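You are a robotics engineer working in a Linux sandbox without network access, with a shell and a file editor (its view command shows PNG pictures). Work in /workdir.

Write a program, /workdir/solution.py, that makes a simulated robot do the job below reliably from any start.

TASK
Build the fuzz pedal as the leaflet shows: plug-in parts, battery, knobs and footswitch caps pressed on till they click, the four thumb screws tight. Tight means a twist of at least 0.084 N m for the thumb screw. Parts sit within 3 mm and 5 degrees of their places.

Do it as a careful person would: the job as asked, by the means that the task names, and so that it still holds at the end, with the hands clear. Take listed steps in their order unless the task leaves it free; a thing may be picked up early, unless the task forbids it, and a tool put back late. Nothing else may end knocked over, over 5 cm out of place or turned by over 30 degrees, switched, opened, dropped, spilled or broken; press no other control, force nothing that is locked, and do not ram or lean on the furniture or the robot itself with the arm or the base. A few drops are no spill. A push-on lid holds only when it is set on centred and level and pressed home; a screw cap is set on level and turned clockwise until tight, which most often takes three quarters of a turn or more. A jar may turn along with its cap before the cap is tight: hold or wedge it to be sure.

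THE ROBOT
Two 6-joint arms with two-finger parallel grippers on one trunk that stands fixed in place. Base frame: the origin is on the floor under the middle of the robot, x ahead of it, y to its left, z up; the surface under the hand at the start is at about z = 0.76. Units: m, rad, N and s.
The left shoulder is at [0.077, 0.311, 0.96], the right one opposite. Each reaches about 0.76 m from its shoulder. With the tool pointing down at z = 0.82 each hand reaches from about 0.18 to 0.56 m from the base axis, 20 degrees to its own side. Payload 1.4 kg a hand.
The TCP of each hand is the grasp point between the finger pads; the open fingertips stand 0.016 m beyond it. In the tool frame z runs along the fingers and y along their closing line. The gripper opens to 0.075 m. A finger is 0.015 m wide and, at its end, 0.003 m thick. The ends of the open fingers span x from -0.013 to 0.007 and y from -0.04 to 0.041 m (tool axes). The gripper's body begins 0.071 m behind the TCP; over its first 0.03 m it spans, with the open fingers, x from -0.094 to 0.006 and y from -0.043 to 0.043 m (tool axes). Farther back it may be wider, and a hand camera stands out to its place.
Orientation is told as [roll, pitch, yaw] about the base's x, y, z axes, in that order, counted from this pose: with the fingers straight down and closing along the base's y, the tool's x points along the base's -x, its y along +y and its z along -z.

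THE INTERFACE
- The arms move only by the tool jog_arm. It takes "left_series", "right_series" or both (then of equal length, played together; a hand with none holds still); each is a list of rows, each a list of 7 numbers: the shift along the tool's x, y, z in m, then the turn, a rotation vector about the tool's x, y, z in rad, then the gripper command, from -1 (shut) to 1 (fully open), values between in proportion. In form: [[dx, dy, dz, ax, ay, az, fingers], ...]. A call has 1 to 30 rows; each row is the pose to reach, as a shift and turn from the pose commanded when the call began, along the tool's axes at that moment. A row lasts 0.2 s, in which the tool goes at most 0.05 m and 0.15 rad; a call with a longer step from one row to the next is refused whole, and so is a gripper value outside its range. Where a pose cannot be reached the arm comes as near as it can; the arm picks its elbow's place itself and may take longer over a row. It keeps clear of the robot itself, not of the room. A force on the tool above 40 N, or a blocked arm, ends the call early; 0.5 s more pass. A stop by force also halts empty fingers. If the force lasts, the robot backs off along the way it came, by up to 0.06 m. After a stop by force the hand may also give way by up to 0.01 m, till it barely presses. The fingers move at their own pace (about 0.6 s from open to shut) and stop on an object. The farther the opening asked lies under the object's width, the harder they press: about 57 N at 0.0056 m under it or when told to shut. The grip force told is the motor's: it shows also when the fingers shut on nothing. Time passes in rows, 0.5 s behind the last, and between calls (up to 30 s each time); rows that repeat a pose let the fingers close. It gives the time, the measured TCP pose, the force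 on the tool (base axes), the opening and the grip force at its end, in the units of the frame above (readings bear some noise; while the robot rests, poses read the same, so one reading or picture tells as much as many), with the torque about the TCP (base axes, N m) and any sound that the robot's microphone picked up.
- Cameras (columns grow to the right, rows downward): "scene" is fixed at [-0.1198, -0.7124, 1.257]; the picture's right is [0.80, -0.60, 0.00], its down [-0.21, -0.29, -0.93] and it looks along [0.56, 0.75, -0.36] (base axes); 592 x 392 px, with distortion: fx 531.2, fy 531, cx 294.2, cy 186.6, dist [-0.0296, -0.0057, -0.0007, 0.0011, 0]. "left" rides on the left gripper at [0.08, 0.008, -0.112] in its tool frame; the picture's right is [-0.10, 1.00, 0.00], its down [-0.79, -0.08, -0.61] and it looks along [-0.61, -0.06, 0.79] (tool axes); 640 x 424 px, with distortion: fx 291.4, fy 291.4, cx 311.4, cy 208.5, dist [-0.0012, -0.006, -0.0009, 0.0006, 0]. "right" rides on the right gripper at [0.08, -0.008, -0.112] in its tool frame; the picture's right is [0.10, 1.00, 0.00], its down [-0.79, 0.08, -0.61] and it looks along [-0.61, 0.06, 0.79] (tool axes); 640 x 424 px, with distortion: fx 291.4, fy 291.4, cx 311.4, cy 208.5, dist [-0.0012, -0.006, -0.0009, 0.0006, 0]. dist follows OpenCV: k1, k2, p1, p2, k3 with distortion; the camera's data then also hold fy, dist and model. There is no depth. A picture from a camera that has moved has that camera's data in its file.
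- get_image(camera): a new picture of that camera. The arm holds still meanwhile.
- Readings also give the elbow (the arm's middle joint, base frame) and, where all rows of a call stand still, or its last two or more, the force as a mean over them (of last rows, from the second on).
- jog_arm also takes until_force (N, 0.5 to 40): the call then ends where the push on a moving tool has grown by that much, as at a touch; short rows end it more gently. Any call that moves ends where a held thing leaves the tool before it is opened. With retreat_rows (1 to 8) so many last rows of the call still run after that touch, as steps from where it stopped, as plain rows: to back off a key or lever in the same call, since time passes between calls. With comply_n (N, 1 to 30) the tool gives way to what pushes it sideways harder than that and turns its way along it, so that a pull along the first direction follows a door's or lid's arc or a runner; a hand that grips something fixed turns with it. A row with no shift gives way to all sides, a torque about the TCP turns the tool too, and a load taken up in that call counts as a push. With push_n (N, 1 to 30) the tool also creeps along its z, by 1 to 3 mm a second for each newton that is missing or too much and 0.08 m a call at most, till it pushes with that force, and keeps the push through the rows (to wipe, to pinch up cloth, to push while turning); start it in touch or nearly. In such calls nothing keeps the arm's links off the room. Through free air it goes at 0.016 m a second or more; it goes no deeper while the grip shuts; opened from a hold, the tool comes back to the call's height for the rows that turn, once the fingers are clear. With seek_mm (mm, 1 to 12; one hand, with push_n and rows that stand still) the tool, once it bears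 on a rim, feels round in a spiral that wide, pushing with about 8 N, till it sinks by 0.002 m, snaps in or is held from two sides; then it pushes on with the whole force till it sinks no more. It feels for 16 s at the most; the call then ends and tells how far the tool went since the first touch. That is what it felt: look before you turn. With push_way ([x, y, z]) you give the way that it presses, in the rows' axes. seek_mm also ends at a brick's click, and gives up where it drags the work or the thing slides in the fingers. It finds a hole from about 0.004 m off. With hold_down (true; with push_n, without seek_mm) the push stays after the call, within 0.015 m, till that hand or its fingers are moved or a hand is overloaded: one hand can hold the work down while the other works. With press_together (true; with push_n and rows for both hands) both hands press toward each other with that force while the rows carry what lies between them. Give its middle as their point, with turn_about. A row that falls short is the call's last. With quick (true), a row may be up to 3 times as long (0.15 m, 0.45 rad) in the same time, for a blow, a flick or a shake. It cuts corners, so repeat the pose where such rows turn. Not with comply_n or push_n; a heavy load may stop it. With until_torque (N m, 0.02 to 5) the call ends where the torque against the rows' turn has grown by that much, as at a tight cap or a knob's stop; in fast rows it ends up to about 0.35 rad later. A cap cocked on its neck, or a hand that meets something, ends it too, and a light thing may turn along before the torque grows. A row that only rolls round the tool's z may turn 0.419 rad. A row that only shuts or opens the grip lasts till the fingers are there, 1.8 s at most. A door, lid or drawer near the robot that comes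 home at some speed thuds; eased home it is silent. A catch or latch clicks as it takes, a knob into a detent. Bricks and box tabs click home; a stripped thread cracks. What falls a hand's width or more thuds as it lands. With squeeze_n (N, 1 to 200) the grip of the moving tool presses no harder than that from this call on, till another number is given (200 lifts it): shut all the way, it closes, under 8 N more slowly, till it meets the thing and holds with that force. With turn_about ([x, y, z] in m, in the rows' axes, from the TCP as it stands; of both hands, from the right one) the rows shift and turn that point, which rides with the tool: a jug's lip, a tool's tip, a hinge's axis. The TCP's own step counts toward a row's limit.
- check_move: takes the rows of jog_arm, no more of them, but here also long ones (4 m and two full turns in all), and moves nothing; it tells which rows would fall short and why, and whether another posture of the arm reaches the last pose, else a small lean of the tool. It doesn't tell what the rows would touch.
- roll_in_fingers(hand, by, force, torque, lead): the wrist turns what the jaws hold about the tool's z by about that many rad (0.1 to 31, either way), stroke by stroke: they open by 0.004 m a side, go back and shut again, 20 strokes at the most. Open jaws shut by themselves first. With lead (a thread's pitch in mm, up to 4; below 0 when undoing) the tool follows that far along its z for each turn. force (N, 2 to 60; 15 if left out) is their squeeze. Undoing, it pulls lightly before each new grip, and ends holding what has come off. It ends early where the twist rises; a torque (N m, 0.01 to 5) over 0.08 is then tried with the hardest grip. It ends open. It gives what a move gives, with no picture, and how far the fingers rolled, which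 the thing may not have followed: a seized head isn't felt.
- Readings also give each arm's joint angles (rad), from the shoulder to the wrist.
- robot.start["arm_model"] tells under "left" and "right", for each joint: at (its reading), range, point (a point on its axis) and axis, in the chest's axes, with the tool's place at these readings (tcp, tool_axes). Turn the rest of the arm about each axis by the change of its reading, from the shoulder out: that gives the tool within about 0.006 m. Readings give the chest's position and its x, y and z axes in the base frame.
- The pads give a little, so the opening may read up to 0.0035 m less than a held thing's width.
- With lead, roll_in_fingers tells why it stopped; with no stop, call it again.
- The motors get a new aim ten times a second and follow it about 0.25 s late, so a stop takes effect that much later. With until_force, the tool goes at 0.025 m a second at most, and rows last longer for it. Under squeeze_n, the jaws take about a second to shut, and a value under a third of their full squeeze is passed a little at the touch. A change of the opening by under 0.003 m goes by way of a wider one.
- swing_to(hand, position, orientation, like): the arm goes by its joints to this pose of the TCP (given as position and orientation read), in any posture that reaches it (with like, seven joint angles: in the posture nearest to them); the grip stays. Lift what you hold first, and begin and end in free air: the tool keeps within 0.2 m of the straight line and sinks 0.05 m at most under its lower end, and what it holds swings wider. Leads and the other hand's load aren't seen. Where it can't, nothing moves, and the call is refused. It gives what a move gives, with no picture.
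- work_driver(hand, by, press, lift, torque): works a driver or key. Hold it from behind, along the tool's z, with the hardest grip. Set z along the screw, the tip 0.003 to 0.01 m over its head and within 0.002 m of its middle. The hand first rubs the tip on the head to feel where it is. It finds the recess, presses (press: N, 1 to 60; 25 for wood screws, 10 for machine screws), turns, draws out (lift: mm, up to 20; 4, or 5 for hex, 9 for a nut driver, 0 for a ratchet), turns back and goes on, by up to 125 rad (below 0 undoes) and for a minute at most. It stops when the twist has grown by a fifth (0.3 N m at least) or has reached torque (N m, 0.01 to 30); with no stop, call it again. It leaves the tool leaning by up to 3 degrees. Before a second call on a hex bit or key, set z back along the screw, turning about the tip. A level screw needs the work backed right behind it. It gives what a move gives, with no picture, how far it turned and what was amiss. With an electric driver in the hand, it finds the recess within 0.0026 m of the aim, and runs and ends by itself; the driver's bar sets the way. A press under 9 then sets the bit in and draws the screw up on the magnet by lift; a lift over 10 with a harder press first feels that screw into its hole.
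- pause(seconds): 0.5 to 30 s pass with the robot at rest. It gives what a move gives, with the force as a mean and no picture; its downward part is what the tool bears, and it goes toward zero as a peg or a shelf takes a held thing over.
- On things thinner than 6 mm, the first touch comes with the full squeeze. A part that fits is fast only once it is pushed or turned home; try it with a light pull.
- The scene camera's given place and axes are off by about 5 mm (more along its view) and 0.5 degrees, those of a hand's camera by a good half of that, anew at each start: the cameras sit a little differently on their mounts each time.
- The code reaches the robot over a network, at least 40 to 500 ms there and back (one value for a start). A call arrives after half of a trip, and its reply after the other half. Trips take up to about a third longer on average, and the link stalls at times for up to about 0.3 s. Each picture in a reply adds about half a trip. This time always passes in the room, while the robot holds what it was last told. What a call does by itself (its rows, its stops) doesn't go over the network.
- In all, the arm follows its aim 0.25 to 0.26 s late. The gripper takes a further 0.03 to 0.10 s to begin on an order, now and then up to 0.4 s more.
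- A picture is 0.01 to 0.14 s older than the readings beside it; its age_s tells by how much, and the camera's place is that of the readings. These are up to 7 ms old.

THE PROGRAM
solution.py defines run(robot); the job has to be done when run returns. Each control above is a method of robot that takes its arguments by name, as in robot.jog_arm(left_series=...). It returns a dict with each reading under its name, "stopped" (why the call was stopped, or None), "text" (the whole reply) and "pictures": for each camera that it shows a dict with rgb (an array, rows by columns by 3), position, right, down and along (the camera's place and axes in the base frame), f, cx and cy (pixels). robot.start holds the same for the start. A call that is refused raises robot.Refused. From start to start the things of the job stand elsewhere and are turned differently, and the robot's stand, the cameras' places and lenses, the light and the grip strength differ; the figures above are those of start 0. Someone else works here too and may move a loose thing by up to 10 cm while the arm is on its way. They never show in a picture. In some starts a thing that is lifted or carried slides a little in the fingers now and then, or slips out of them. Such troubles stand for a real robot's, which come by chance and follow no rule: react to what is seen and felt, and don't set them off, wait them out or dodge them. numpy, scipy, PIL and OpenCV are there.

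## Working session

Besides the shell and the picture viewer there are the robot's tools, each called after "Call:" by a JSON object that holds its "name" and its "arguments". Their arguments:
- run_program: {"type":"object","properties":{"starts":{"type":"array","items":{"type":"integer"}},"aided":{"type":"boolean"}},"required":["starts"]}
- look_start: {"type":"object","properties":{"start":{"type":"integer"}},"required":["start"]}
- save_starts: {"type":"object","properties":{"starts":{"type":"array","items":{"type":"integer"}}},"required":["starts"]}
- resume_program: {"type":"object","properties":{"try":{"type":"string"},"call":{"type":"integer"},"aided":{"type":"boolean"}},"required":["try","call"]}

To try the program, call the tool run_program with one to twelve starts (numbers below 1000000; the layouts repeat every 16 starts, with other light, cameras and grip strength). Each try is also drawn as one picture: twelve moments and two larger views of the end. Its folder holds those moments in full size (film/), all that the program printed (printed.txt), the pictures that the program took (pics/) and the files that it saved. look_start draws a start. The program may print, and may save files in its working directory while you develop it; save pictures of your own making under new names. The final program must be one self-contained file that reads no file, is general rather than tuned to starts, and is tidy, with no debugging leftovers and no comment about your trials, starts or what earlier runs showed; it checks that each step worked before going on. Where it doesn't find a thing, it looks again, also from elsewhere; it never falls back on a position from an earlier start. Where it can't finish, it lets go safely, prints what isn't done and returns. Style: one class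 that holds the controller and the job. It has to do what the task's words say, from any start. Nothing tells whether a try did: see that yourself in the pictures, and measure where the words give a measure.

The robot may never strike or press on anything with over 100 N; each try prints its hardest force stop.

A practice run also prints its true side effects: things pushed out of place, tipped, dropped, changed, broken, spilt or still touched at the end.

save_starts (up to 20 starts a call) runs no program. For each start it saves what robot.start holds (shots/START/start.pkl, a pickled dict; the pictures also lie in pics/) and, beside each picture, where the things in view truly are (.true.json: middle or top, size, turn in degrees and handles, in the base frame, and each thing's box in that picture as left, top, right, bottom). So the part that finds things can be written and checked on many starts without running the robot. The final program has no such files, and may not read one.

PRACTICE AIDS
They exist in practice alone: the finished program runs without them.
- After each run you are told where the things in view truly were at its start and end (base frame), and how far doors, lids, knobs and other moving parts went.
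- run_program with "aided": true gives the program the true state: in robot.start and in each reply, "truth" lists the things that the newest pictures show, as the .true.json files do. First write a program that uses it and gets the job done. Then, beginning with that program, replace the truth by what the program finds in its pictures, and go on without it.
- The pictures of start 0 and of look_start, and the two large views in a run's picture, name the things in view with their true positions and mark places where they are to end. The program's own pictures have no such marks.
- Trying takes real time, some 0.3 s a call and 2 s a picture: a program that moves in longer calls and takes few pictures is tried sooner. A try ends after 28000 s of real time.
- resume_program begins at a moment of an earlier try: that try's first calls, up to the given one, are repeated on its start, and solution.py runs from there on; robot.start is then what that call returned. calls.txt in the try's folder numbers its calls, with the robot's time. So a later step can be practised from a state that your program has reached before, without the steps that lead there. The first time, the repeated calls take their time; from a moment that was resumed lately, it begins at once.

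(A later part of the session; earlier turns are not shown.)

```bash
cd /workdir/dev; cat > b1.py <<'E'
from runner import *
import glob
np.set_printoptions(precision=3,suppress=True,linewidth=200)
ok=[]
for d in sorted(glob.glob('/workdir/runs/025_*')+glob.glob('/workdir/runs/024_*')):
    C=read_calls(d); st=C[0][2]; arms={s:make_arm(st,s) for s in('left','right')}; last=None
    for i,(nm,k,r) in enumerate(C):
        if nm!='jog_arm' or isinstance(r,str): continue
        s='left' if 'left_series' in k else 'right'; T=PedalBuilder.read_pose(r,s); j=joints_for(arms[s],T); P=arm_points(arms[s],j)
        cam=apply(T,(0.08,0,-0.112)); back=apply(T,(-0.09,0,-0.09))
        if "robot's body" in r['text']:
            if last is None or i-last>8: print(d[-11:],i,s,'tcp',T[:3,3],'fore',P[2],'wrist',P[3],'cam',cam,'back',back,'j',j)
            last=i
        else: ok.append((s,np.r_[P[2],P[3],cam,back,j]))
for s in('left','right'):
    A=np.array([a for t,a in ok if t==s])
    for n,o in(('fore',0),('wrist',3),('cam',6),('back',9)):
        rad=np.hypot(A[:,o],A[:,o+1]); i=np.argsort(rad)[:60:15]; print(s,n,rad[i],A[i][:,o:o+3].tolist().__repr__()[:0],A[i[0],o:o+3])
E
python3 b1.py
```

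```text
024_start10 190 left tcp [0.311 0.292 0.816] fore [0.198 0.329 1.026] wrist [0.24  0.337 0.966] cam [0.191 0.254 0.871] back [0.316 0.358 0.925] j [ 0.205 -0.147  2.605  0.059  0.23  -0.51 ]
024_start10 222 left tcp [0.341 0.025 0.791] fore [0.264 0.044 1.021] wrist [0.282 0.022 0.953] cam [0.211 0.026 0.837] back [0.363 0.022 0.917] j [-0.898  0.485  1.839  0.419 -0.475 -0.776]
025_start32 215 left tcp [0.315 0.289 0.815] fore [0.195 0.329 1.019] wrist [0.238 0.339 0.961] cam [0.195 0.249 0.869] back [0.315 0.36  0.92 ] j [ 0.213 -0.123  2.627 -0.013  0.254 -0.574]
025_start32 244 left tcp [0.344 0.015 0.793] fore [0.266 0.043 1.022] wrist [0.285 0.019 0.954] cam [0.215 0.013 0.839] back [0.367 0.021 0.918] j [-0.895  0.491  1.825  0.404 -0.456 -0.84 ]
025_start35 620 right tcp [0.282 0.026 0.871] fore [ 0.154 -0.082  1.044] wrist [ 0.174 -0.036  0.99 ] cam [ 0.293 -0.086  0.949] back [0.173 0.035 0.936] j [ 1.164  0.146  2.207  0.033  0.196 -1.35 ]
025_start42 223 left tcp [0.339 0.025 0.796] fore [0.265 0.044 1.027] wrist [0.282 0.022 0.958] cam [0.21  0.025 0.844] back [0.363 0.022 0.921] j [-0.896  0.472  1.831  0.446 -0.458 -0.783]
025_start42 566 right tcp [0.293 0.005 0.845] fore [ 0.175 -0.077  1.039] wrist [ 0.194 -0.038  0.979] cam [ 0.306 -0.099  0.934] back [0.191 0.027 0.919] j [ 1.097  0.203  2.159  0.157  0.154 -1.335]
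025_start44 1058 right tcp [ 0.209 -0.256  0.872] fore [ 0.273 -0.252  1.108] wrist [ 0.267 -0.253  1.034] cam [ 0.139 -0.257  0.99 ] back [ 0.307 -0.252  0.954] j [ 0.223 -0.1    2.144  1.18  -0.009  0.194]
025_start46 609 left tcp [0.233 0.014 0.821] fore [0.201 0.114 1.041] wrist [0.226 0.081 0.979] cam [0.14  0.1   0.876] back [0.282 0.026 0.938] j [-0.923  0.141  2.228  0.181  0.1   -0.429]
025_start46 629 left tcp [ 0.235 -0.084  0.822] fore [0.215 0.019 1.042] wrist [ 0.235 -0.017  0.981] cam [0.152 0.011 0.877] back [ 0.285 -0.078  0.939] j [-1.066  0.412  1.846  0.293  0.08  -0.457]
025_start46 831 left tcp [ 0.215 -0.022  0.854] fore [ 0.219 -0.053  1.096] wrist [ 0.221 -0.057  1.023] cam [0.192 0.061 0.962] back [ 0.234 -0.105  0.949] j [-1.148  0.527  1.417  1.144 -0.007  0.179]
025_start46 852 left tcp [ 0.211 -0.103  0.866] fore [ 0.174 -0.041  1.099] wrist [ 0.184 -0.073  1.033] cam [0.176 0.014 0.93 ] back [ 0.207 -0.145  0.986] j [-1.25   0.426  1.558  0.686 -0.063  0.131]
025_start46 1048 left tcp [ 0.215 -0.022  0.856] fore [ 0.218 -0.053  1.098] wrist [ 0.22  -0.057  1.024] cam [0.192 0.061 0.963] back [ 0.233 -0.105  0.951] j [-1.151  0.522  1.416  1.146 -0.011  0.179]
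025_start46 1069 left tcp [ 0.21  -0.102  0.867] fore [ 0.172 -0.04   1.1  ] wrist [ 0.182 -0.073  1.034] cam [0.176 0.015 0.931] back [ 0.205 -0.145  0.987] j [-1.254  0.42   1.565  0.681 -0.069  0.138]
left fore [0.212 0.267 0.267 0.268]  [ 0.189 -0.095  1.081]
left wrist [0.207 0.265 0.267 0.269]  [ 0.187 -0.088  1.008]
left cam [0.144 0.174 0.19  0.204]  [ 0.139 -0.038  0.904]
left back [0.174 0.265 0.267 0.268]  [ 0.143 -0.099  0.931]
right fore [0.175 0.192 0.219 0.226]  [ 0.154 -0.083  1.08 ]
right wrist [0.178 0.202 0.221 0.224]  [ 0.175 -0.035  1.027]
right cam [0.16  0.191 0.214 0.224]  [0.155 0.042 0.99 ]
right back [0.177 0.199 0.218 0.223]  [0.174 0.035 0.975]
```

```bash
cd /workdir/dev; cat > e6.py <<'E'
from ed import *
sub('e_find',
'''"""The places in an area where the views agree most on the thing's colour."""''',
'''"""The places in an area where the views agree most on the thing's colour, each with that agreement."""''',
'''        return grid[peaks][np.argsort(-votes[peaks])[:count]]
''','''        return sorted(zip(grid[peaks], votes[peaks]), key=lambda pair: -pair[1])[:count]
''',
'''        for spot, guess in [(spot, None) for spot in spots] + [(apply(pose, thing.shape.middle), pose) for pose in guesses]:
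''','''        for spot, vote, guess in [(*each, None) for each in spots] + [(apply(pose, thing.shape.middle), 0, pose) for pose in guesses]:
''',
'''                    fit.doubt = covariance
''','''                    fit.doubt, fit.spot, fit.vote = covariance, spot, vote
''',
'''    def likeliness(self, thing, pose):
''','''    def proposals(self, thing, views, middle, half):
        """A fit for each place in the area that is worth a close look, the best first; a transistor shows mainly by its sheen."""
        def promise(fit):
            return fit.merit + 30 * (fit.vote - 0.33) * (thing.name == "transistor")

        chosen = []
        for fit in sorted(self.candidates(thing, views, middle, half), key=promise, reverse=True):
            if promise(fit) > LEAST_MERIT / 2 and apart(fit.spot, [each.spot for each in chosen]):
                chosen.append(fit)
        return chosen

    def likeliness(self, thing, pose):
''')
sub('a_geom','''def frame(position=''','''def apart(point, others):
    return all(np.linalg.norm((point - other)[:2]) > 10 * MM for other in others)


def frame(position=''')
cut('h_job','    def survey(self, hand):','    # ------------------------------------------------------------ the job','''    def scan_tray(self, hand, near):
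        """Looks the hand's tray over from several sides and fits it; gives the views, or none if it does not show."""
        middle = np.r_[near, TABLE_HEIGHT + DECKS[hand.tray.name]]
        views = self.tour(hand, [self.viewpoint(hand, middle + (x, y, 0), bearing * DEG, distance) for x, y, bearing, distance in TRAY_VIEWS])
        return views if self.find_outline(hand.tray, views, near, (0.05, 0.05), np.arange(-12, 13, 2) * DEG) else []

    def survey(self, hand):
        """Finds the hand's tray and the parts on it."""
        plate, tray = hand.plate, hand.tray
        self.find_plate(hand)
        views = self.scan_tray(hand, plate.pose[:2, 3] - (0.05, 0))
        if not views:
            raise Setback(f"the {tray.name} is not to be seen")
        rest = DECKS[plate.name] - plate.local[2, 3]
        if abs(rest) < 6 * MM:
            self.absorb(plate, self.table, shifted(plate.local, UP * rest), np.diag([0, 0, 2 / MM ** 2, 0, 0, 0]))
        for thing in hand.parts:
            for fit in self.proposals(thing, views, tray.pose[:2, 3], TRAY_HALF)[:1]:
                self.put(thing, self.table, fit.pose, fit.doubt + doubt(1, 1, 0, 0))

    def sweeps(self, hand, last):
        """Looks ever further afield from this point; yields the views, with the middle and half size of the area in them."""
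        def sweep(middle):
            point = np.r_[middle, self.ground(np.array([middle]))[0] + 8 * MM]
            return self.tour(hand, [self.viewpoint(hand, point, bearing * DEG, 0.19) for bearing in (-40, 0, 40)]), middle, (0.075, 0.075)

        yield sweep(last)
        yield self.scan_tray(hand, hand.tray.pose[:2, 3].copy()), hand.tray.pose[:2, 3], TRAY_HALF
        areas = [hand.tray.pose[:2, 3] + (x, y) for x in (-0.05, 0.05) for y in (-0.05, 0.05)]
        areas += [area * np.sign(hand.arm.base[:2]) for area in TABLE_AREAS]
        for middle in sorted(areas, key=lambda area: np.linalg.norm(area - last)):
            yield sweep(middle)

    def locate(self, hand, thing):
        """Makes sure where a loose thing is, searching for it if it is not where it was."""
        if thing is hand.plate:
            if not self.sees(hand, thing):
                self.find_plate(hand)
                self.tour(hand, self.viewpoints(hand, thing, 2), thing)
            return
        if thing.pose is not None and self.inspect(hand, thing):
            return
        last, thing.pose, tried = (hand.tray if thing.pose is None else thing).pose[:2, 3].copy(), None, []
        for views, middle, half in self.sweeps(hand, last):
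            fits = self.proposals(thing, views, middle, half) if views else []
            for fit in [fit for fit in fits if apart(fit.spot, tried)][:3]:
                self.put(thing, self.table, fit.pose, fit.doubt + doubt(1, 1, 0, 0))
                if self.inspect(hand, thing):
                    return
                thing.pose = None
                tried.append(fit.spot)
        raise Setback(f"a {thing.name} is not to be found")

''')
sub('c_const','''# What lies on each hand's side''','''TRAY_HALF = (0.115, 0.105)
# Where else a part is looked for, with y toward the hand's own side.
TABLE_AREAS = np.array([*itertools.product((0.3, 0.42), (-0.1, 0.02, 0.14, 0.26, 0.38)), *itertools.product((0.52, 0.6), (0, 0.36))])
# What lies on each hand's side''')
sub('h_job',
'''        if not self.sees(hand, self.pedal) or np.linalg.norm(self.pedal.pose[:2, 3] - BENCHES[hand.side]) > 0.04:
''','''        if (not self.sees(hand, self.pedal) or np.linalg.norm(self.pedal.pose[:2, 3] - BENCHES[hand.side]) > 0.04
                or abs(yaw_of(self.pedal.pose)) > 22 * DEG):
''')
cut('h_job','    def sits(self','    def plug(','''    def sits(self, hand, seat, height):
        """Looks whether the part is in its seat, at most that high over it; in doubt it looks from other sides too."""
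        thing, leeway = seat.thing, 1.6 if seat.name == "screw" else 1
        for skip in (0, 2):
            self.loosen(thing, doubt(0.5, 1, 1, 1))
            seen = [self.measure(view, thing) for view in self.tour(hand, self.viewpoints(hand, thing, 2, skip))]
            miss = self.miss(seat, thing) / leeway
            if any(seen) and max(*np.abs(miss[:2]), -miss[2]) < 2.5 * MM and miss[2] < height and np.linalg.norm(miss[3:5]) < 10 * DEG:
                return True
        return False

    def lay(self, hand, seat):
        """Lays the board or the panel into its place, or stands a screw in its hole."""
        self.enter(hand, seat)
        self.glide(hand, self.hold_over(hand, seat, -2 * MM), pace=0.002, learning=0)
        self.let_go(hand, seat.base)
        if not self.sits(hand, seat, seat.started):
            raise Setback(f"the {seat.name} does not lie in its place")

''')
sub('h_job',
'''            if not self.sits(hand, board, 1.5 * MM):''','''            if not self.sits(hand, board, board.started):''',
'''        if not (seat.forces and seat.thing.parent is seat.base and self.sits(hand, seat, seat.rims[0] - seat.bite)):
            self.take(hand, seat)
        (self.plug if seat.forces else self.lay)(hand, seat)
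''','''        if not (seat.thing.pose is not None and seat.thing.parent is seat.base and self.sits(hand, seat, seat.started)):
            self.take(hand, seat)
        if seat.forces:
            self.plug(hand, seat)
        elif hand.held is not None:
            self.lay(hand, seat)
''',
'''rims=np.array(rims) * MM, bite=(3.2 if name == "screw" else 2.6) * MM, play=play, thing=None, strokes=0,
''','''rims=np.array(rims) * MM, started=loose.get(name, rims[0] - 2.6) * MM, play=play, thing=None, strokes=0,
''',
'''        loose = name in ("board", "panel", "screw")
''','''        loose = {"board": 1.5, "panel": 2.0, "screw": 2.3}
''',
'''nudges=(3,) if loose else PRESSES[:4], forces=() if loose else PRESSES) for spot in spots]''',
'''nudges=(3,) if name in loose else PRESSES[:4], forces=() if name in loose else PRESSES) for spot in spots]''',
'''                if attempt or hand.held is not None:
                    self.recover(hand)
                step(hand, *arguments)
                return True
            except (Setback, self.robot.Refused, np.linalg.LinAlgError) as setback:
''','''                if hand.upset:
                    hand.upset = False
                    self.recover(hand)
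                step(hand, *arguments)
                return True
            except (Setback, self.robot.Refused, np.linalg.LinAlgError) as setback:
                hand.upset = True
''')
sub('d_belief','held=None, adrift=False)','held=None, adrift=False, upset=False)')
sub('c_const','''PRESSES = (7''','''BITE = 2.6 * MM
PRESSES = (7''')
sub('h_job','rims[0] - 2.6) * MM','rims[0] - BITE / MM) * MM')
sub('g_handle','''            if self.miss(seat, thing)[2] > rim - seat.bite:''','''            if self.miss(seat, thing)[2] > rim - BITE:''',
'''self.miss(seat, thing)[2] < rim - seat.bite):''','''self.miss(seat, thing)[2] < rim - BITE):''',
'''        self.line_up(hand, seat, seat.rims[0] + 4 * MM)
        for rim in seat.rims:
''','''        if seat.name == "screw":
            self.touch_off(hand, seat)
        self.line_up(hand, seat, seat.rims[0] + 4 * MM)
        for rim in seat.rims:
''',
'''    def pass_rim(self''','''    def touch_off(self, hand, seat):
        """Touches the panel beside the hole with the screw's tip, which tells how far that stands out of the fingers."""
        thing, rim = hand.held, seat.rims[0]
        beside = seat.base.pose[:2, :2] @ np.sign(seat.place[:2, 3]) * -5.5 * MM
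        self.glide(hand, self.hold_over(hand, seat, rim + 4 * MM, beside), pace=0.004)
        self.glide(hand, self.hold_over(hand, seat, rim - 5 * MM, beside), pace=0.0015, learning=0)
        self.press(hand, thing.pose[:3, 3], seat.nudges)
        self.put(thing, hand, shifted(thing.pose, UP * (rim - self.miss(seat, thing)[2])), PINCH_DOUBT, apply(inverse(thing.local), thing.pivot))
        self.glide(hand, shifted(hand.pose, UP * 4 * MM), pace=0.002, learning=0)

    def pass_rim(self''',
'''        self.settle(hand, thing.pose @ grip.tool, np.r_[[0.6 * MM] * 3, [1.5 * DEG] * 3], apply(inverse(grip.tool), grip.contact))
        self.jog(hand, [hand.command], 0.0, squeeze_n=FULL_SQUEEZE)
''','''        if (hand.pose - thing.pose @ grip.tool)[2, 3] < 4 * MM:
            self.settle(hand, thing.pose @ grip.tool, np.r_[[0.6 * MM] * 3, [1.5 * DEG] * 3], apply(inverse(grip.tool), grip.contact))
        if (hand.pose - thing.pose @ grip.tool)[2, 3] > 2.2 * MM:
            raise Setback(f"the fingers do not get down to the {thing.name}")
        self.jog(hand, [hand.command] * 2, 0.0, squeeze_n=GENTLE_SQUEEZE)
        self.jog(hand, [hand.command], squeeze_n=FULL_SQUEEZE)
''',
'''        self.take_in(views[-1], thing, best)
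''','''        self.take_in(views[-1], thing, best)
        for other in hand.parts:
            if other.pose is not None and other is not thing and not other.fitted and other.name not in ("transistor", "chip"):
                if np.linalg.norm(apply(other.pose, other.shape.middle) - point) < other.shape.reach + 0.045:
                    self.loosen(other, doubt(2, 0.3, 0.3, 4))
                    for view in views:
                        self.measure(view, other)
''')
sub('c_const','WIDEST, FULL_SQUEEZE = 0.075, 200','WIDEST, GENTLE_SQUEEZE, FULL_SQUEEZE = 0.075, 7, 200')
cut('h_job','    def wind(self','    def recover(','''    def wind(self, hand, seat, start, end, opening, **options):
        """Sets the fingers, then turns the tool about the screw; shut fingers bear down on it a little."""
        tools = self.around_screw(hand, seat, np.linspace(start, end, int(abs(end - start) / 0.135) + 2)[1:])
        readings = [self.reading_at(hand, tool) for tool in shifted(tools, -UP * 1.5 * MM * (opening == 0))]
        waits = 3 if opening or not hand.opening else 7
        return self.follow(hand, [hand.joints] * waits + readings, opening, learning=0, **options)

    def twist_home(self, hand, seat, yaw):
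        """Turns the screw on in small steps with a hard grip; gives the yaw reached and whether it took the twist twice running."""
        taken = 0
        for step in range(7):
            self.wind(hand, seat, yaw, yaw - FIRM_STEP, 0.0, squeeze_n=55)
            yaw, taken = yaw - FIRM_STEP, taken + 1 if hand.twist > SCREW_TWIST else 0
            if taken == 2 or step > 1 and hand.twist < SCREW_TWIST * 0.6:
                break
        return yaw, taken == 2

    def tighten(self, hand, seat):
        """Runs a screw down clockwise with a light grip, which slips before the thread can strip, and twists it tight."""
        start, opening = STROKE / 2, 22 * MM
        self.check_pedal(hand)
        self.travel(hand, shifted(self.around_screw(hand, seat, start), UP * 0.02), opening)
        self.look(hand)
        self.glide(hand, self.around_screw(hand, seat, start), pace=0.004)
        for stroke in range(MOST_STROKES):
            if not self.look(hand, self.pedal):
                raise Setback("the pedal is not where it was")
            self.settle(hand, self.around_screw(hand, seat, start), np.r_[MM, MM, 1.2 * MM, 2 * DEG, 2 * DEG, 10 * DEG])
            yaw, tight = self.twist_home(hand, seat, start) if seat.strokes >= FREE_STROKES else (start, False)
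            if not tight:
                self.wind(hand, seat, yaw, -start, 0.0, squeeze_n=18)
                yaw = -start
            if not 9 * MM < hand.width < 14 * MM:
                raise Setback("the fingers did not close on the screw")
            self.wind(hand, seat, yaw, start, opening, squeeze_n=FULL_SQUEEZE)
            swing = np.r_[np.cross(UP, -seat.place[:3, 3]), UP] * (6 if seat.strokes >= FREE_STROKES else 2) * DEG
            self.loosen(self.pedal, doubt(1.5, 0.1, 0.1, 2) + np.outer(swing, swing))
            seat.strokes += 1
            if tight:
                self.glide(hand, shifted(hand.pose, UP * 0.02), pace=0.005)
                return
        raise Setback("a screw does not get tight")

''')
sub('c_const','STROKE, FREE_STROKES, MOST_STROKES, SCREW_TWIST = 2.6, 12, 22, 0.15','STROKE, FIRM_STEP, FREE_STROKES, MOST_STROKES, SCREW_TWIST = 2.6, 0.09, 12, 22, 0.15')
E
python3 e6.py; cd ..; for s in 37 38 41 42 43 45 47; do echo -n "$s: "; grep -E "wind 1[1-9]|===== tighten" runs/025_start$s/log.txt | awk '/=====/{printf "| "} /wind/{printf "%s/%s:%s ", $3,$4,$6}'; echo; done
```

```text
37: | 11/18:0.13 12/55:0.2 13/55:0.22 | 11/18:0.09 12/55:0.13 12/18:0.13 13/55:0.17 14/55:0.18 | 11/18:0.05 12/55:0.16 13/55:0.22 | 11/18:0.13 12/55:0.21 13/55:0.3 
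38: | 11/18:0.07 12/55:0.09 12/18:0.12 13/55:0.21 14/55:0.24 | 11/18:0.05 12/55:0.14 12/18:0.11 13/55:0.17 14/55:0.25 | 11/18:0.09 12/55:0.13 12/18:0.1 13/55:0.19 14/55:0.24 | 11/18:0.07 12/55:0.17 13/55:0.19 
41: | 11/18:0.05 12/55:0.12 12/18:0.08 13/55:0.16 14/55:0.21 | 11/18:0.08 12/55:0.11 12/18:0.07 13/55:0.14 13/18:0.13 14/55:0.26 15/55:0.22 | 11/18:0.12 12/55:0.16 13/55:0.28 | 11/18:0.09 12/55:0.14 12/18:0.12 13/55:0.23 14/55:0.23 
42: | 11/18:0.09 12/55:0.12 12/18:0.11 13/55:0.19 14/55:0.17 | 11/18:0.08 12/55:0.13 12/18:0.13 13/55:0.21 14/55:0.3 | 11/18:0.12 12/55:0.13 12/18:0.06 13/55:0.25 14/55:0.22 | 11/18:0.13 12/55:0.19 13/55:0.13 13/18:0.14 14/55:0.25 15/55:0.26 16/55:0.25 
43: | 11/18:0.08 12/55:0.16 13/55:0.21 | 11/18:0.09 12/55:0.14 12/18:0.12 13/55:0.23 14/55:0.28 | 11/18:0.09 12/55:0.1 12/18:0.11 13/55:0.22 14/55:0.21 | 11/18:0.12 12/55:0.13 12/18:0.09 13/55:0.26 14/55:0.17 
45: | 11/18:0.12 12/55:0.15 12/18:0.11 13/55:0.21 14/55:0.15 14/18:0.09 15/55:0.17 16/55:0.19 17/55:0.25 18/55:0.3 | 11/18:0.14 12/55:0.15 12/18:0.13 13/55:0.26 14/55:0.29 | 11/18:0.05 12/55:0.19 13/55:0.19 | 11/18:0.07 12/55:0.14 12/18:0.1 13/55:0.2 14/55:0.19 
47: | 11/18:0.1 12/55:0.19 13/55:0.16 | 11/18:0.11 12/55:0.09 12/18:0.15 13/55:0.17 14/55:0.24 | 11/18:0.07 12/55:0.14 12/18:0.05 13/55:0.37 14/55:0.23 | 11/18:0.07 12/55:0.19 13/55:0.26 
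```

```bash
cd /workdir/dev; cat > e7.py <<'E'
from ed import *
cut('h_job','    def tighten(self','    def recover(','''    def tighten(self, hand, seat):
        """Runs a screw down clockwise with a light grip, which slips before the thread can strip, and twists it tight."""
        start, opening = STROKE / 2, 22 * MM
        self.check_pedal(hand)
        self.travel(hand, shifted(self.around_screw(hand, seat, start), UP * 0.02), opening)
        self.look(hand)
        self.glide(hand, self.around_screw(hand, seat, start), pace=0.004)
        for stroke in range(MOST_STROKES):
            if not self.look(hand, self.pedal):
                raise Setback("the pedal is not where it was")
            if seat.tight_strokes >= 2:
                self.glide(hand, shifted(hand.pose, UP * 0.02), pace=0.005)
                return
            self.settle(hand, self.around_screw(hand, seat, start), np.r_[MM, MM, 1.2 * MM, 2 * DEG, 2 * DEG, 10 * DEG])
            yaw, tight = self.twist_home(hand, seat, start) if seat.strokes >= FREE_STROKES else (start, False)
            if not tight:
                self.wind(hand, seat, yaw, -start, 0.0, squeeze_n=18)
                yaw = -start
            held = 9 * MM < hand.width < 14 * MM
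            self.wind(hand, seat, yaw, start, opening, squeeze_n=FULL_SQUEEZE)
            swing = np.r_[np.cross(self.pedal.pose[:3, :3] @ seat.place[:3, 3], UP), UP] * (6 if seat.strokes >= FREE_STROKES else 2) * DEG
            self.loosen(self.pedal, doubt(1.5, 0.1, 0.1, 2) + np.outer(swing, swing))
            if not held:
                raise Setback("the fingers did not close on the screw")
            seat.strokes, seat.tight_strokes = seat.strokes + 1, seat.tight_strokes + tight
        raise Setback("a screw does not get tight")

''')
sub('h_job','thing=None, strokes=0,\n                       ','thing=None,\n                       strokes=0, tight_strokes=0, ')
E
python3 e7.py; cat > x14.py <<'E'
from tr import *
def a_wind(b,r,n,h,seat,start,end,opening,**k):
    if opening==0: say(b,' wind',seat.strokes,k['squeeze_n'],'T',h.twist,'w',round(h.width*1000,1),'grip',r['right_gripper_force'],'pedal yaw',round(yaw_of(b.pedal.pose)/DEG,1),'off',v3((h.pose[:3,3]-b.around_screw(h,seat,0)[:3,3])*1000),v3(h.force))
wrapm('wind',a_wind)
def b_ch(b,h): S.loc=h.held.local.copy()
def a_ch(b,r,n,h):
    s=step_between(S.loc,h.held.local)
    if h.held.name not in DECKS and np.linalg.norm(s[:3])>0.001: say(b,'  SLID',v3(s[:3]*1000),v3(s[3:]/DEG)); snap(b,'slid',[h.held],3)
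wrapm('check_hold',a_ch,b_ch)
wrapm('touch_off',lambda b,r,n,h,seat:say(b,' touched',v3(step_between(S.loc,h.held.local)[:3]*1000)))
def a_j(b,r,n,h,*a,**k):
    if k.get('squeeze_n')==7: say(b,'  soft',round(h.width*1000,1),r[h.side+'_gripper_force'],v3(h.force))
wrapm('jog',a_j)
wrapm('proposals',lambda b,r,n,t,*a:say(b,'props',t.name,' | '.join(f'{f.merit:.0f} v{f.vote:.2f} {v3(f.spot[:2]*1000)} t{tilt_of(f.pose)/DEG:.0f}' for f in r[:4])))
def b_inspect(b,h,t): S.near={id(o):o.pose.copy() for o in h.parts if o.pose is not None and o is not t}
def a_inspect(b,r,n,h,t):
    for o in h.parts:
        if id(o) in S.near and not o.fitted:
            s=step_between(S.near[id(o)],o.pose)
            if np.linalg.norm(s[:3])>0.002: say(b,'  neighbour',o.name,v3(s[:3]*1000),v3(s[3:]/DEG))
wrapm('inspect',a_inspect,b_inspect)
prog.FREE_STROKES=11
def run(robot):
    b=PedalBuilder(Logged(robot))
    try: b.build()
    finally:
        print(*OUT,sep=', '); LOG[0].flush()
        print(*[l.strip() for l in open('log.txt') if re.search('Setback|Not done|is built|crack|thud',l)][:10],sep=' | ')
E
sed -i 's/b.robot=F=Fake(b)/b.robot=F=Fake(b); b.left.upset=b.right.upset=False/' smoke.py
(python3 smoke.py left x14 > /tmp/sl.txt 2>&1 &  python3 smoke.py right x14 > /tmp/sr.txt 2>&1; wait); tail -3 /tmp/sl.txt; grep -c . /tmp/sr.txt; tail -3 /tmp/sr.txt; grep Setback /tmp/s[lr].txt | head
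```

```text
 176 ===== park left  cpu 56
 177 ===== park right  cpu 56
['capa 45', 'capa 23', 'chip 22', 'rela 19', 'tran 20', 'tran 20', 'batt 26', 'park 1', 'park 0']
279
 400 ===== park left  cpu 63
 400 ===== park right  cpu 63
['<lamb 0', 'fetch 0', 'pane 23', 'scre 26', 'scre 23', 'scre 25', 'scre 23', 'tight 45', 'tight 45', 'tight 45', 'tight 45', 'knob 19', 'knob 19', 'knob 19', 'cap 21', 'cap 21', 'park 0', 'park 1']
```

```bash
cd /workdir/dev; sed -i 's/r=b.candidates(t,b.views\[1:\]/r=b.proposals(t,b.views[1:]/' w9.py; python3 - <<'E'
s=open('w9.py').read()
s=s.replace("o+=f' true {best} false {false} |'","o+=' '+' '.join(('T' if min(dist(f))<0.011 else 'f')+f'{f.merit:.0f}/{f.vote:.2f}/t{tilt_of(f.pose)/DEG:.0f}' for f in r[:3])+' |'")
open('w9.py','w').write(s)
E
python3 w9.py; timeout 280 python3 t25.py screw knob cap
```

```text
025_start32 T18/0.80/t3 T18/0.74/t2 f2/0.56/t90 | T18/0.74/t2 f2/0.56/t90 f1/0.61/t0 |
025_start35 T16/0.88/t1 T18/0.71/t1 f3/0.54/t0 | T18/0.71/t1 f3/0.54/t0 f3/0.51/t0 |
025_start37 T17/0.87/t1 T12/0.82/t1 f2/0.54/t0 | T12/0.82/t1 f2/0.54/t0 f1/0.54/t90 |
025_start38 T24/0.75/t0 T12/0.83/t4 f3/0.75/t0 | T12/0.83/t4 f3/0.75/t0 f1/0.70/t0 |
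025_start39 f3/0.85/t90 T5/0.76/t96 f4/0.57/t0 | T5/0.76/t96 f4/0.57/t0 f1/0.62/t2 |
025_start41 T32/0.81/t90 T8/0.82/t3 f-0/0.82/t0 | T8/0.82/t3 f-0/0.82/t0 f2/0.57/t0 |
025_start42 f18/0.86/t3 T7/0.90/t2 f1/0.61/t2 | T7/0.90/t2 f1/0.61/t2 f-1/0.55/t90 |
025_start43 T18/0.75/t1 T8/0.86/t5 f13/0.64/t90 | T8/0.86/t5 f13/0.64/t90 f9/0.64/t97 |
025_start44 T23/0.77/t1 T7/0.84/t1 f3/0.71/t1 | T7/0.84/t1 f3/0.71/t1 f1/0.68/t0 |
025_start45 T12/0.73/t6 T10/0.67/t180 f3/0.58/t90 | T10/0.67/t180 f3/0.58/t90 f2/0.53/t0 |
025_start46 T28/0.83/t2 T16/0.77/t3 f2/0.75/t0 | T16/0.77/t3 f2/0.75/t0 f3/0.68/t0 |
025_start47 T18/0.86/t1 T20/0.67/t2 f2/0.70/t0 | T20/0.67/t2 f2/0.70/t0 f2/0.55/t90 |
/024_start1 T31/0.83/t1 T18/0.86/t2 f1/0.57/t90 | T18/0.86/t2 f1/0.57/t90 f2/0.48/t0 |
024_start10 f18/0.72/t1 T10/0.91/t90 f-1/0.74/t0 | T10/0.91/t90 f-1/0.74/t0 f3/0.55/t3 |
024_start11 T21/0.73/t2 T4/0.81/t16 f3/0.79/t0 | T4/0.81/t16 f3/0.79/t0 f8/0.60/t90 |
024_start13 T11/0.82/t4 T2/0.58/t90 f-0/0.51/t90 | T2/0.58/t90 f1/0.48/t90 f-0/0.51/t90 |
024_start14 T22/0.76/t1 T15/0.66/t1 f1/0.75/t0 | T15/0.66/t1 f1/0.75/t0 f2/0.72/t88 |
024_start15 T27/0.67/t1 T16/0.88/t1 f3/0.68/t0 | T16/0.88/t1 f3/0.68/t0 f-2/0.72/t90 |
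/024_start2 T23/0.78/t2 T18/0.69/t3 f0/0.74/t0 | T18/0.69/t3 f0/0.74/t0 f-1/0.72/t90 |
/024_start3 T15/0.86/t2 T17/0.71/t2 f1/0.63/t0 | T17/0.71/t2 f1/0.63/t0 f3/0.54/t90 |
/024_start4 T22/0.74/t1 T15/0.83/t1 | T15/0.83/t1 |
/024_start6 T24/0.75/t2 T15/0.81/t5 f1/0.84/t0 | T15/0.81/t5 f1/0.84/t0 f2/0.62/t0 |
/024_start8 f21/0.77/t3 T16/0.85/t174 f3/0.78/t0 | T16/0.85/t174 f3/0.78/t0 f3/0.55/t0 |
/024_start9 T32/0.85/t90 T8/0.86/t5 f4/0.77/t0 | T8/0.86/t5 f4/0.77/t0 f3/0.61/t0 |
screw side [ 468. -166.] FAIL crew where it is to go 21s
screw side [ 627. -280.] FAIL crew where it is to go 21s
screw down [ 468. -166.] FAIL crew where it is to go 20s
screw down [ 627. -280.] FAIL crew where it is to go 21s
knob side [ 468. -166.] 8>8@0.51t90 55>35@0.30t0 8>7 65s
knob side [ 627. -280.] 25>25@0.51t90 52>38@0.30t0 2>1 66s
knob down [ 627. -280.] 35>55@0.50t90 5>5@0.29t90 35>55@0.51t0 8>7 104s
cap side [ 468. -166.] 52>41 5s
knob down [ 621. -201.] 55>35@0.30t90 2>3@0.29t90 2>3@0.29t90 35>55@0.51t0 3>1 141s
cap side [ 627. -280.] 25>25@0.51t90 50>40 46s
```

```bash
cd /workdir/dev; python3 - <<'E'
s=open('t25.py').read()
s=s.replace("""        for t in [b.enclosure,b.left.plate]+b.left.parts: t.pose=None
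""","""        for t in [b.enclosure,b.left.plate]+b.left.parts: t.pose=None
        b.put(b.right.plate,b.table,frame((0.355,-0.085,b.table.pose[2,3]+0.04)),doubt(1,1,1,1))
""")
open('t25.py','w').write(s)
E
timeout 280 python3 t25.py screw
```

```text
screw side [ 468. -166.] FAIL crew where it is to go 27s
screw side [ 627. -280.] FAIL crew where it is to go 27s
screw down [ 627. -280.] FAIL crew where it is to go 26s
screw down [ 468. -166.] FAIL crew where it is to go 27s
```

```bash
cd /workdir/dev; cat > t26.py <<'E'
from t25 import *
b=world('right'); h=b.right; t=next(t for t in h.parts if t.name=='screw'); G=grips_for('screw'); maps=b.height_maps(t)
ang=np.round(np.arccos(-G.poses[:,2,2])/DEG); rnd=G.widths<0.015
for seat in [s for s in b.outer if s.name=='screw']:
    places=(seat.base.pose@seat.places[0])@G.spins
    L=b.rate_places(h,G,True,places,maps,5*MM).max(0)
    print('seat',seat.places[0][:2,3],'leans',sorted(set(ang[np.isfinite(L)&rnd].astype(int).tolist()))[-6:], 'ends',sorted(set(ang[np.isfinite(L)&~rnd].astype(int).tolist())))
for near in RESTS:
    lying=[e for e in resting_turns('screw') if abs(e[2,2])<0.5]; lying+=[e@about_z(np.pi) for e in lying]
    P=b.rests(h,t,np.array(near),lying)
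    H=b.rate_places(h,G,True,P,maps,9*MM).max(0)
    print(near,len(P),'lying: angles',sorted(set(ang[np.isfinite(H)&rnd].astype(int).tolist())), 'firm',sorted(set(ang[np.isfinite(H)&rnd&(G.firmness>-0.7)].astype(int).tolist()))[:4])
    ok=np.isfinite(H)&rnd&(ang<=42)
    if ok.any(): print('  contact z',np.unique((G.contacts[ok,2]*1000).round()),'finger end z',np.unique(((G.poses[ok]@np.r_[FINGERTIPS,1])[:,2]*1000).round()))
E
python3 t26.py
```

```text
seat [-0.05 -0.06] leans [48, 50, 52, 55, 58, 60] ends []
seat [0.05 0.06] leans [48, 50, 52, 55, 58, 60] ends []
seat [ 0.05 -0.06] leans [48, 50, 52, 55, 58, 60] ends []
seat [-0.05  0.06] leans [48, 50, 52, 55, 58, 60] ends []
(0.39, 0.2) 40 lying: angles [42, 45, 48, 50, 52, 55, 58, 60, 63, 65, 68, 70, 72, 75, 78, 80, 82, 85, 88, 90, 92, 95, 98, 100, 102, 105, 108, 110, 112, 115, 117, 120, 123, 125, 128, 130, 132, 135, 138] firm [42, 45, 48, 50]
  contact z [11. 12. 13. 14. 15. 16.] finger end z [ 5.  6.  7.  8.  9. 10. 11. 12. 13.]
(0.3, 0.27) 40 lying: angles [42, 45, 48, 50, 52, 55, 58, 60, 63, 65, 68, 70, 72, 75, 78, 80, 82, 85, 88, 90, 92, 95, 98, 100, 102, 105, 108, 110, 112, 115, 117, 120, 123, 125, 128, 130, 132, 135, 138] firm [42, 45, 48, 50]
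  contact z [11. 12. 13. 14. 15. 16.] finger end z [ 5.  6.  7.  8.  9. 10. 11. 12. 13.]
(0.5, 0.2) 40 lying: angles [63, 65, 68, 70, 72, 75, 78, 80, 82, 85, 88, 90, 92, 95, 98, 100, 102, 105, 108, 110, 112, 115, 117, 120, 123, 125, 128] firm [63, 65, 68, 70]
```

```bash
cd /workdir/dev; cat > e8.py <<'E'
from ed import *
sub('g_handle','''-np.cos(25 * DEG if pointed else MOST_LEAN)''','''-np.cos(MOST_LEAN.get(thing.name, 42) * DEG)''',
'''            turns = [about_z(yaw * DEG) for yaw in range(0, 360, 20)]
            lying = [] if thing.name in DECKS else [each for each in resting_turns(thing.name) if abs(each[2, 2]) < 0.5]
            turns += lying + [each @ about_z(np.pi) for each in lying if len(grips.spins) > 1]
''','''            tilts = [0] * (thing.name != "screw") + [np.pi] * int(tilt_of(thing.pose) > 135 * DEG)
            turns = [about_z(yaw * DEG) @ about_y(tilt) for tilt in tilts for yaw in range(0, 360, 20)]
            lying = [] if thing.name in DECKS else [each for each in resting_turns(thing.name) if abs(each[2, 2]) < 0.5]
            turns += lying + [each @ about_z(np.pi) for each in lying if len(grips.spins) > 1]
''')
sub('c_const','MOST_LEAN = 42 * DEG','''# How many degrees the tool may lean as it fits a part, where that is not 42.
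MOST_LEAN = {"knob": 25, "screw": 51}''')
E
python3 e8.py; python3 - <<'E'
s=open('t25.py').read()
s=s.replace("if len(sys.argv)>1: jobs=[j for j in jobs if j[1] in sys.argv[1:]]","if len(sys.argv)>1: jobs=[j for j in jobs if j[1] in sys.argv[1:] or j[1]+j[2] in sys.argv[1:]]")
s=s.replace("for k in range(5):","for k in range(7):")
open('t25.py','w').write(s)
E
timeout 570 python3 t25.py screw transistordown
```

```text
transistor down [528. 105.] FAIL stor where it is to go 26s
transistor down [644. 122.] FAIL stor where it is to go 26s
transistor down [606. 130.] FAIL stor where it is to go 22s
screw side [ 468. -166.] 0>0@0.40t90 42>48 23s
screw down [ 468. -166.] FAIL crew where it is to go 19s
screw side [ 627. -280.] 22>22@0.40t90 40>50 21s
screw down [ 627. -280.] FAIL crew where it is to go 18s
```

```bash
cd /workdir/dev; cat > t27.py <<'E'
from t25 import *
for side,name in (('right','screw'),('left','transistor'),('left','capacitor')):
  b=world(side); h=getattr(b,side); t=next(t for t in h.parts if t.name==name); G=grips_for(name); maps=b.height_maps(t)
  ang=np.round(np.arccos(-G.poses[:,2,2])/DEG); rnd=G.widths==G.widths[0]
  for near in RESTS:
    lying=[e for e in resting_turns(name) if abs(e[2,2])<0.5]; lying+=[e@about_z(np.pi) for e in lying]
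    o=[]
    for turns in ([about_z(y*DEG) for y in range(0,360,20)],lying,[about_z(y*DEG)@about_y(np.pi) for y in range(0,360,20)]):
        P=b.rests(h,t,np.array(near),turns)
        H=b.rate_places(h,G,G.firmness>-0.7,P,maps,9*MM).max(0); a=ang[np.isfinite(H)&rnd]; o.append((a.min(),a.max()) if len(a) else None)
    print(name,near,o)
E
python3 t27.py
```

```text
screw (0.39, 0.2) [(np.float64(0.0), np.float64(52.0)), (np.float64(42.0), np.float64(138.0)), (np.float64(132.0), np.float64(180.0))]
screw (0.3, 0.27) [(np.float64(0.0), np.float64(52.0)), (np.float64(42.0), np.float64(138.0)), (np.float64(132.0), np.float64(180.0))]
screw (0.5, 0.2) [(np.float64(0.0), np.float64(55.0)), (np.float64(63.0), np.float64(128.0)), (np.float64(142.0), np.float64(180.0))]
transistor (0.39, 0.2) [(np.float64(0.0), np.float64(50.0)), (np.float64(48.0), np.float64(132.0)), (np.float64(132.0), np.float64(180.0))]
transistor (0.3, 0.27) [(np.float64(0.0), np.float64(50.0)), (np.float64(48.0), np.float64(132.0)), (np.float64(132.0), np.float64(180.0))]
transistor (0.5, 0.2) [(np.float64(0.0), np.float64(60.0)), (np.float64(63.0), np.float64(117.0)), (np.float64(123.0), np.float64(180.0))]
capacitor (0.39, 0.2) [(np.float64(0.0), np.float64(52.0)), (np.float64(42.0), np.float64(138.0)), (np.float64(130.0), np.float64(180.0))]
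capacitor (0.3, 0.27) [(np.float64(0.0), np.float64(52.0)), (np.float64(42.0), np.float64(138.0)), (np.float64(130.0), np.float64(180.0))]
capacitor (0.5, 0.2) [(np.float64(0.0), np.float64(60.0)), (np.float64(48.0), np.float64(132.0)), (np.float64(123.0), np.float64(180.0))]
```

```bash
cd /workdir/dev; python3 - <<'E'
from ed import *
sub('g_handle','''            tilts = [0] * (thing.name != "screw") + [np.pi] * int(tilt_of(thing.pose) > 135 * DEG)
            turns = [about_z(yaw * DEG) @ about_y(tilt) for tilt in tilts for yaw in range(0, 360, 20)]
''','''            turns = [about_z(yaw * DEG) for yaw in range(0, 360, 20) if thing.name != "screw"]
''')
E
cd ..; cp -r src src_bak_026; cat solution.py; sed -i 's/x13/x14/' solution.py; python3 -m pyflakes <(python3 -c "
import sys; sys.path.insert(0,'dev'); import build; print(build.text())") 2>&1 | head
```

```text
import sys
sys.path.insert(0, "/workdir/dev")
from x13 import run
python3.13: No module named pyflakes
Traceback (most recent call last):
```

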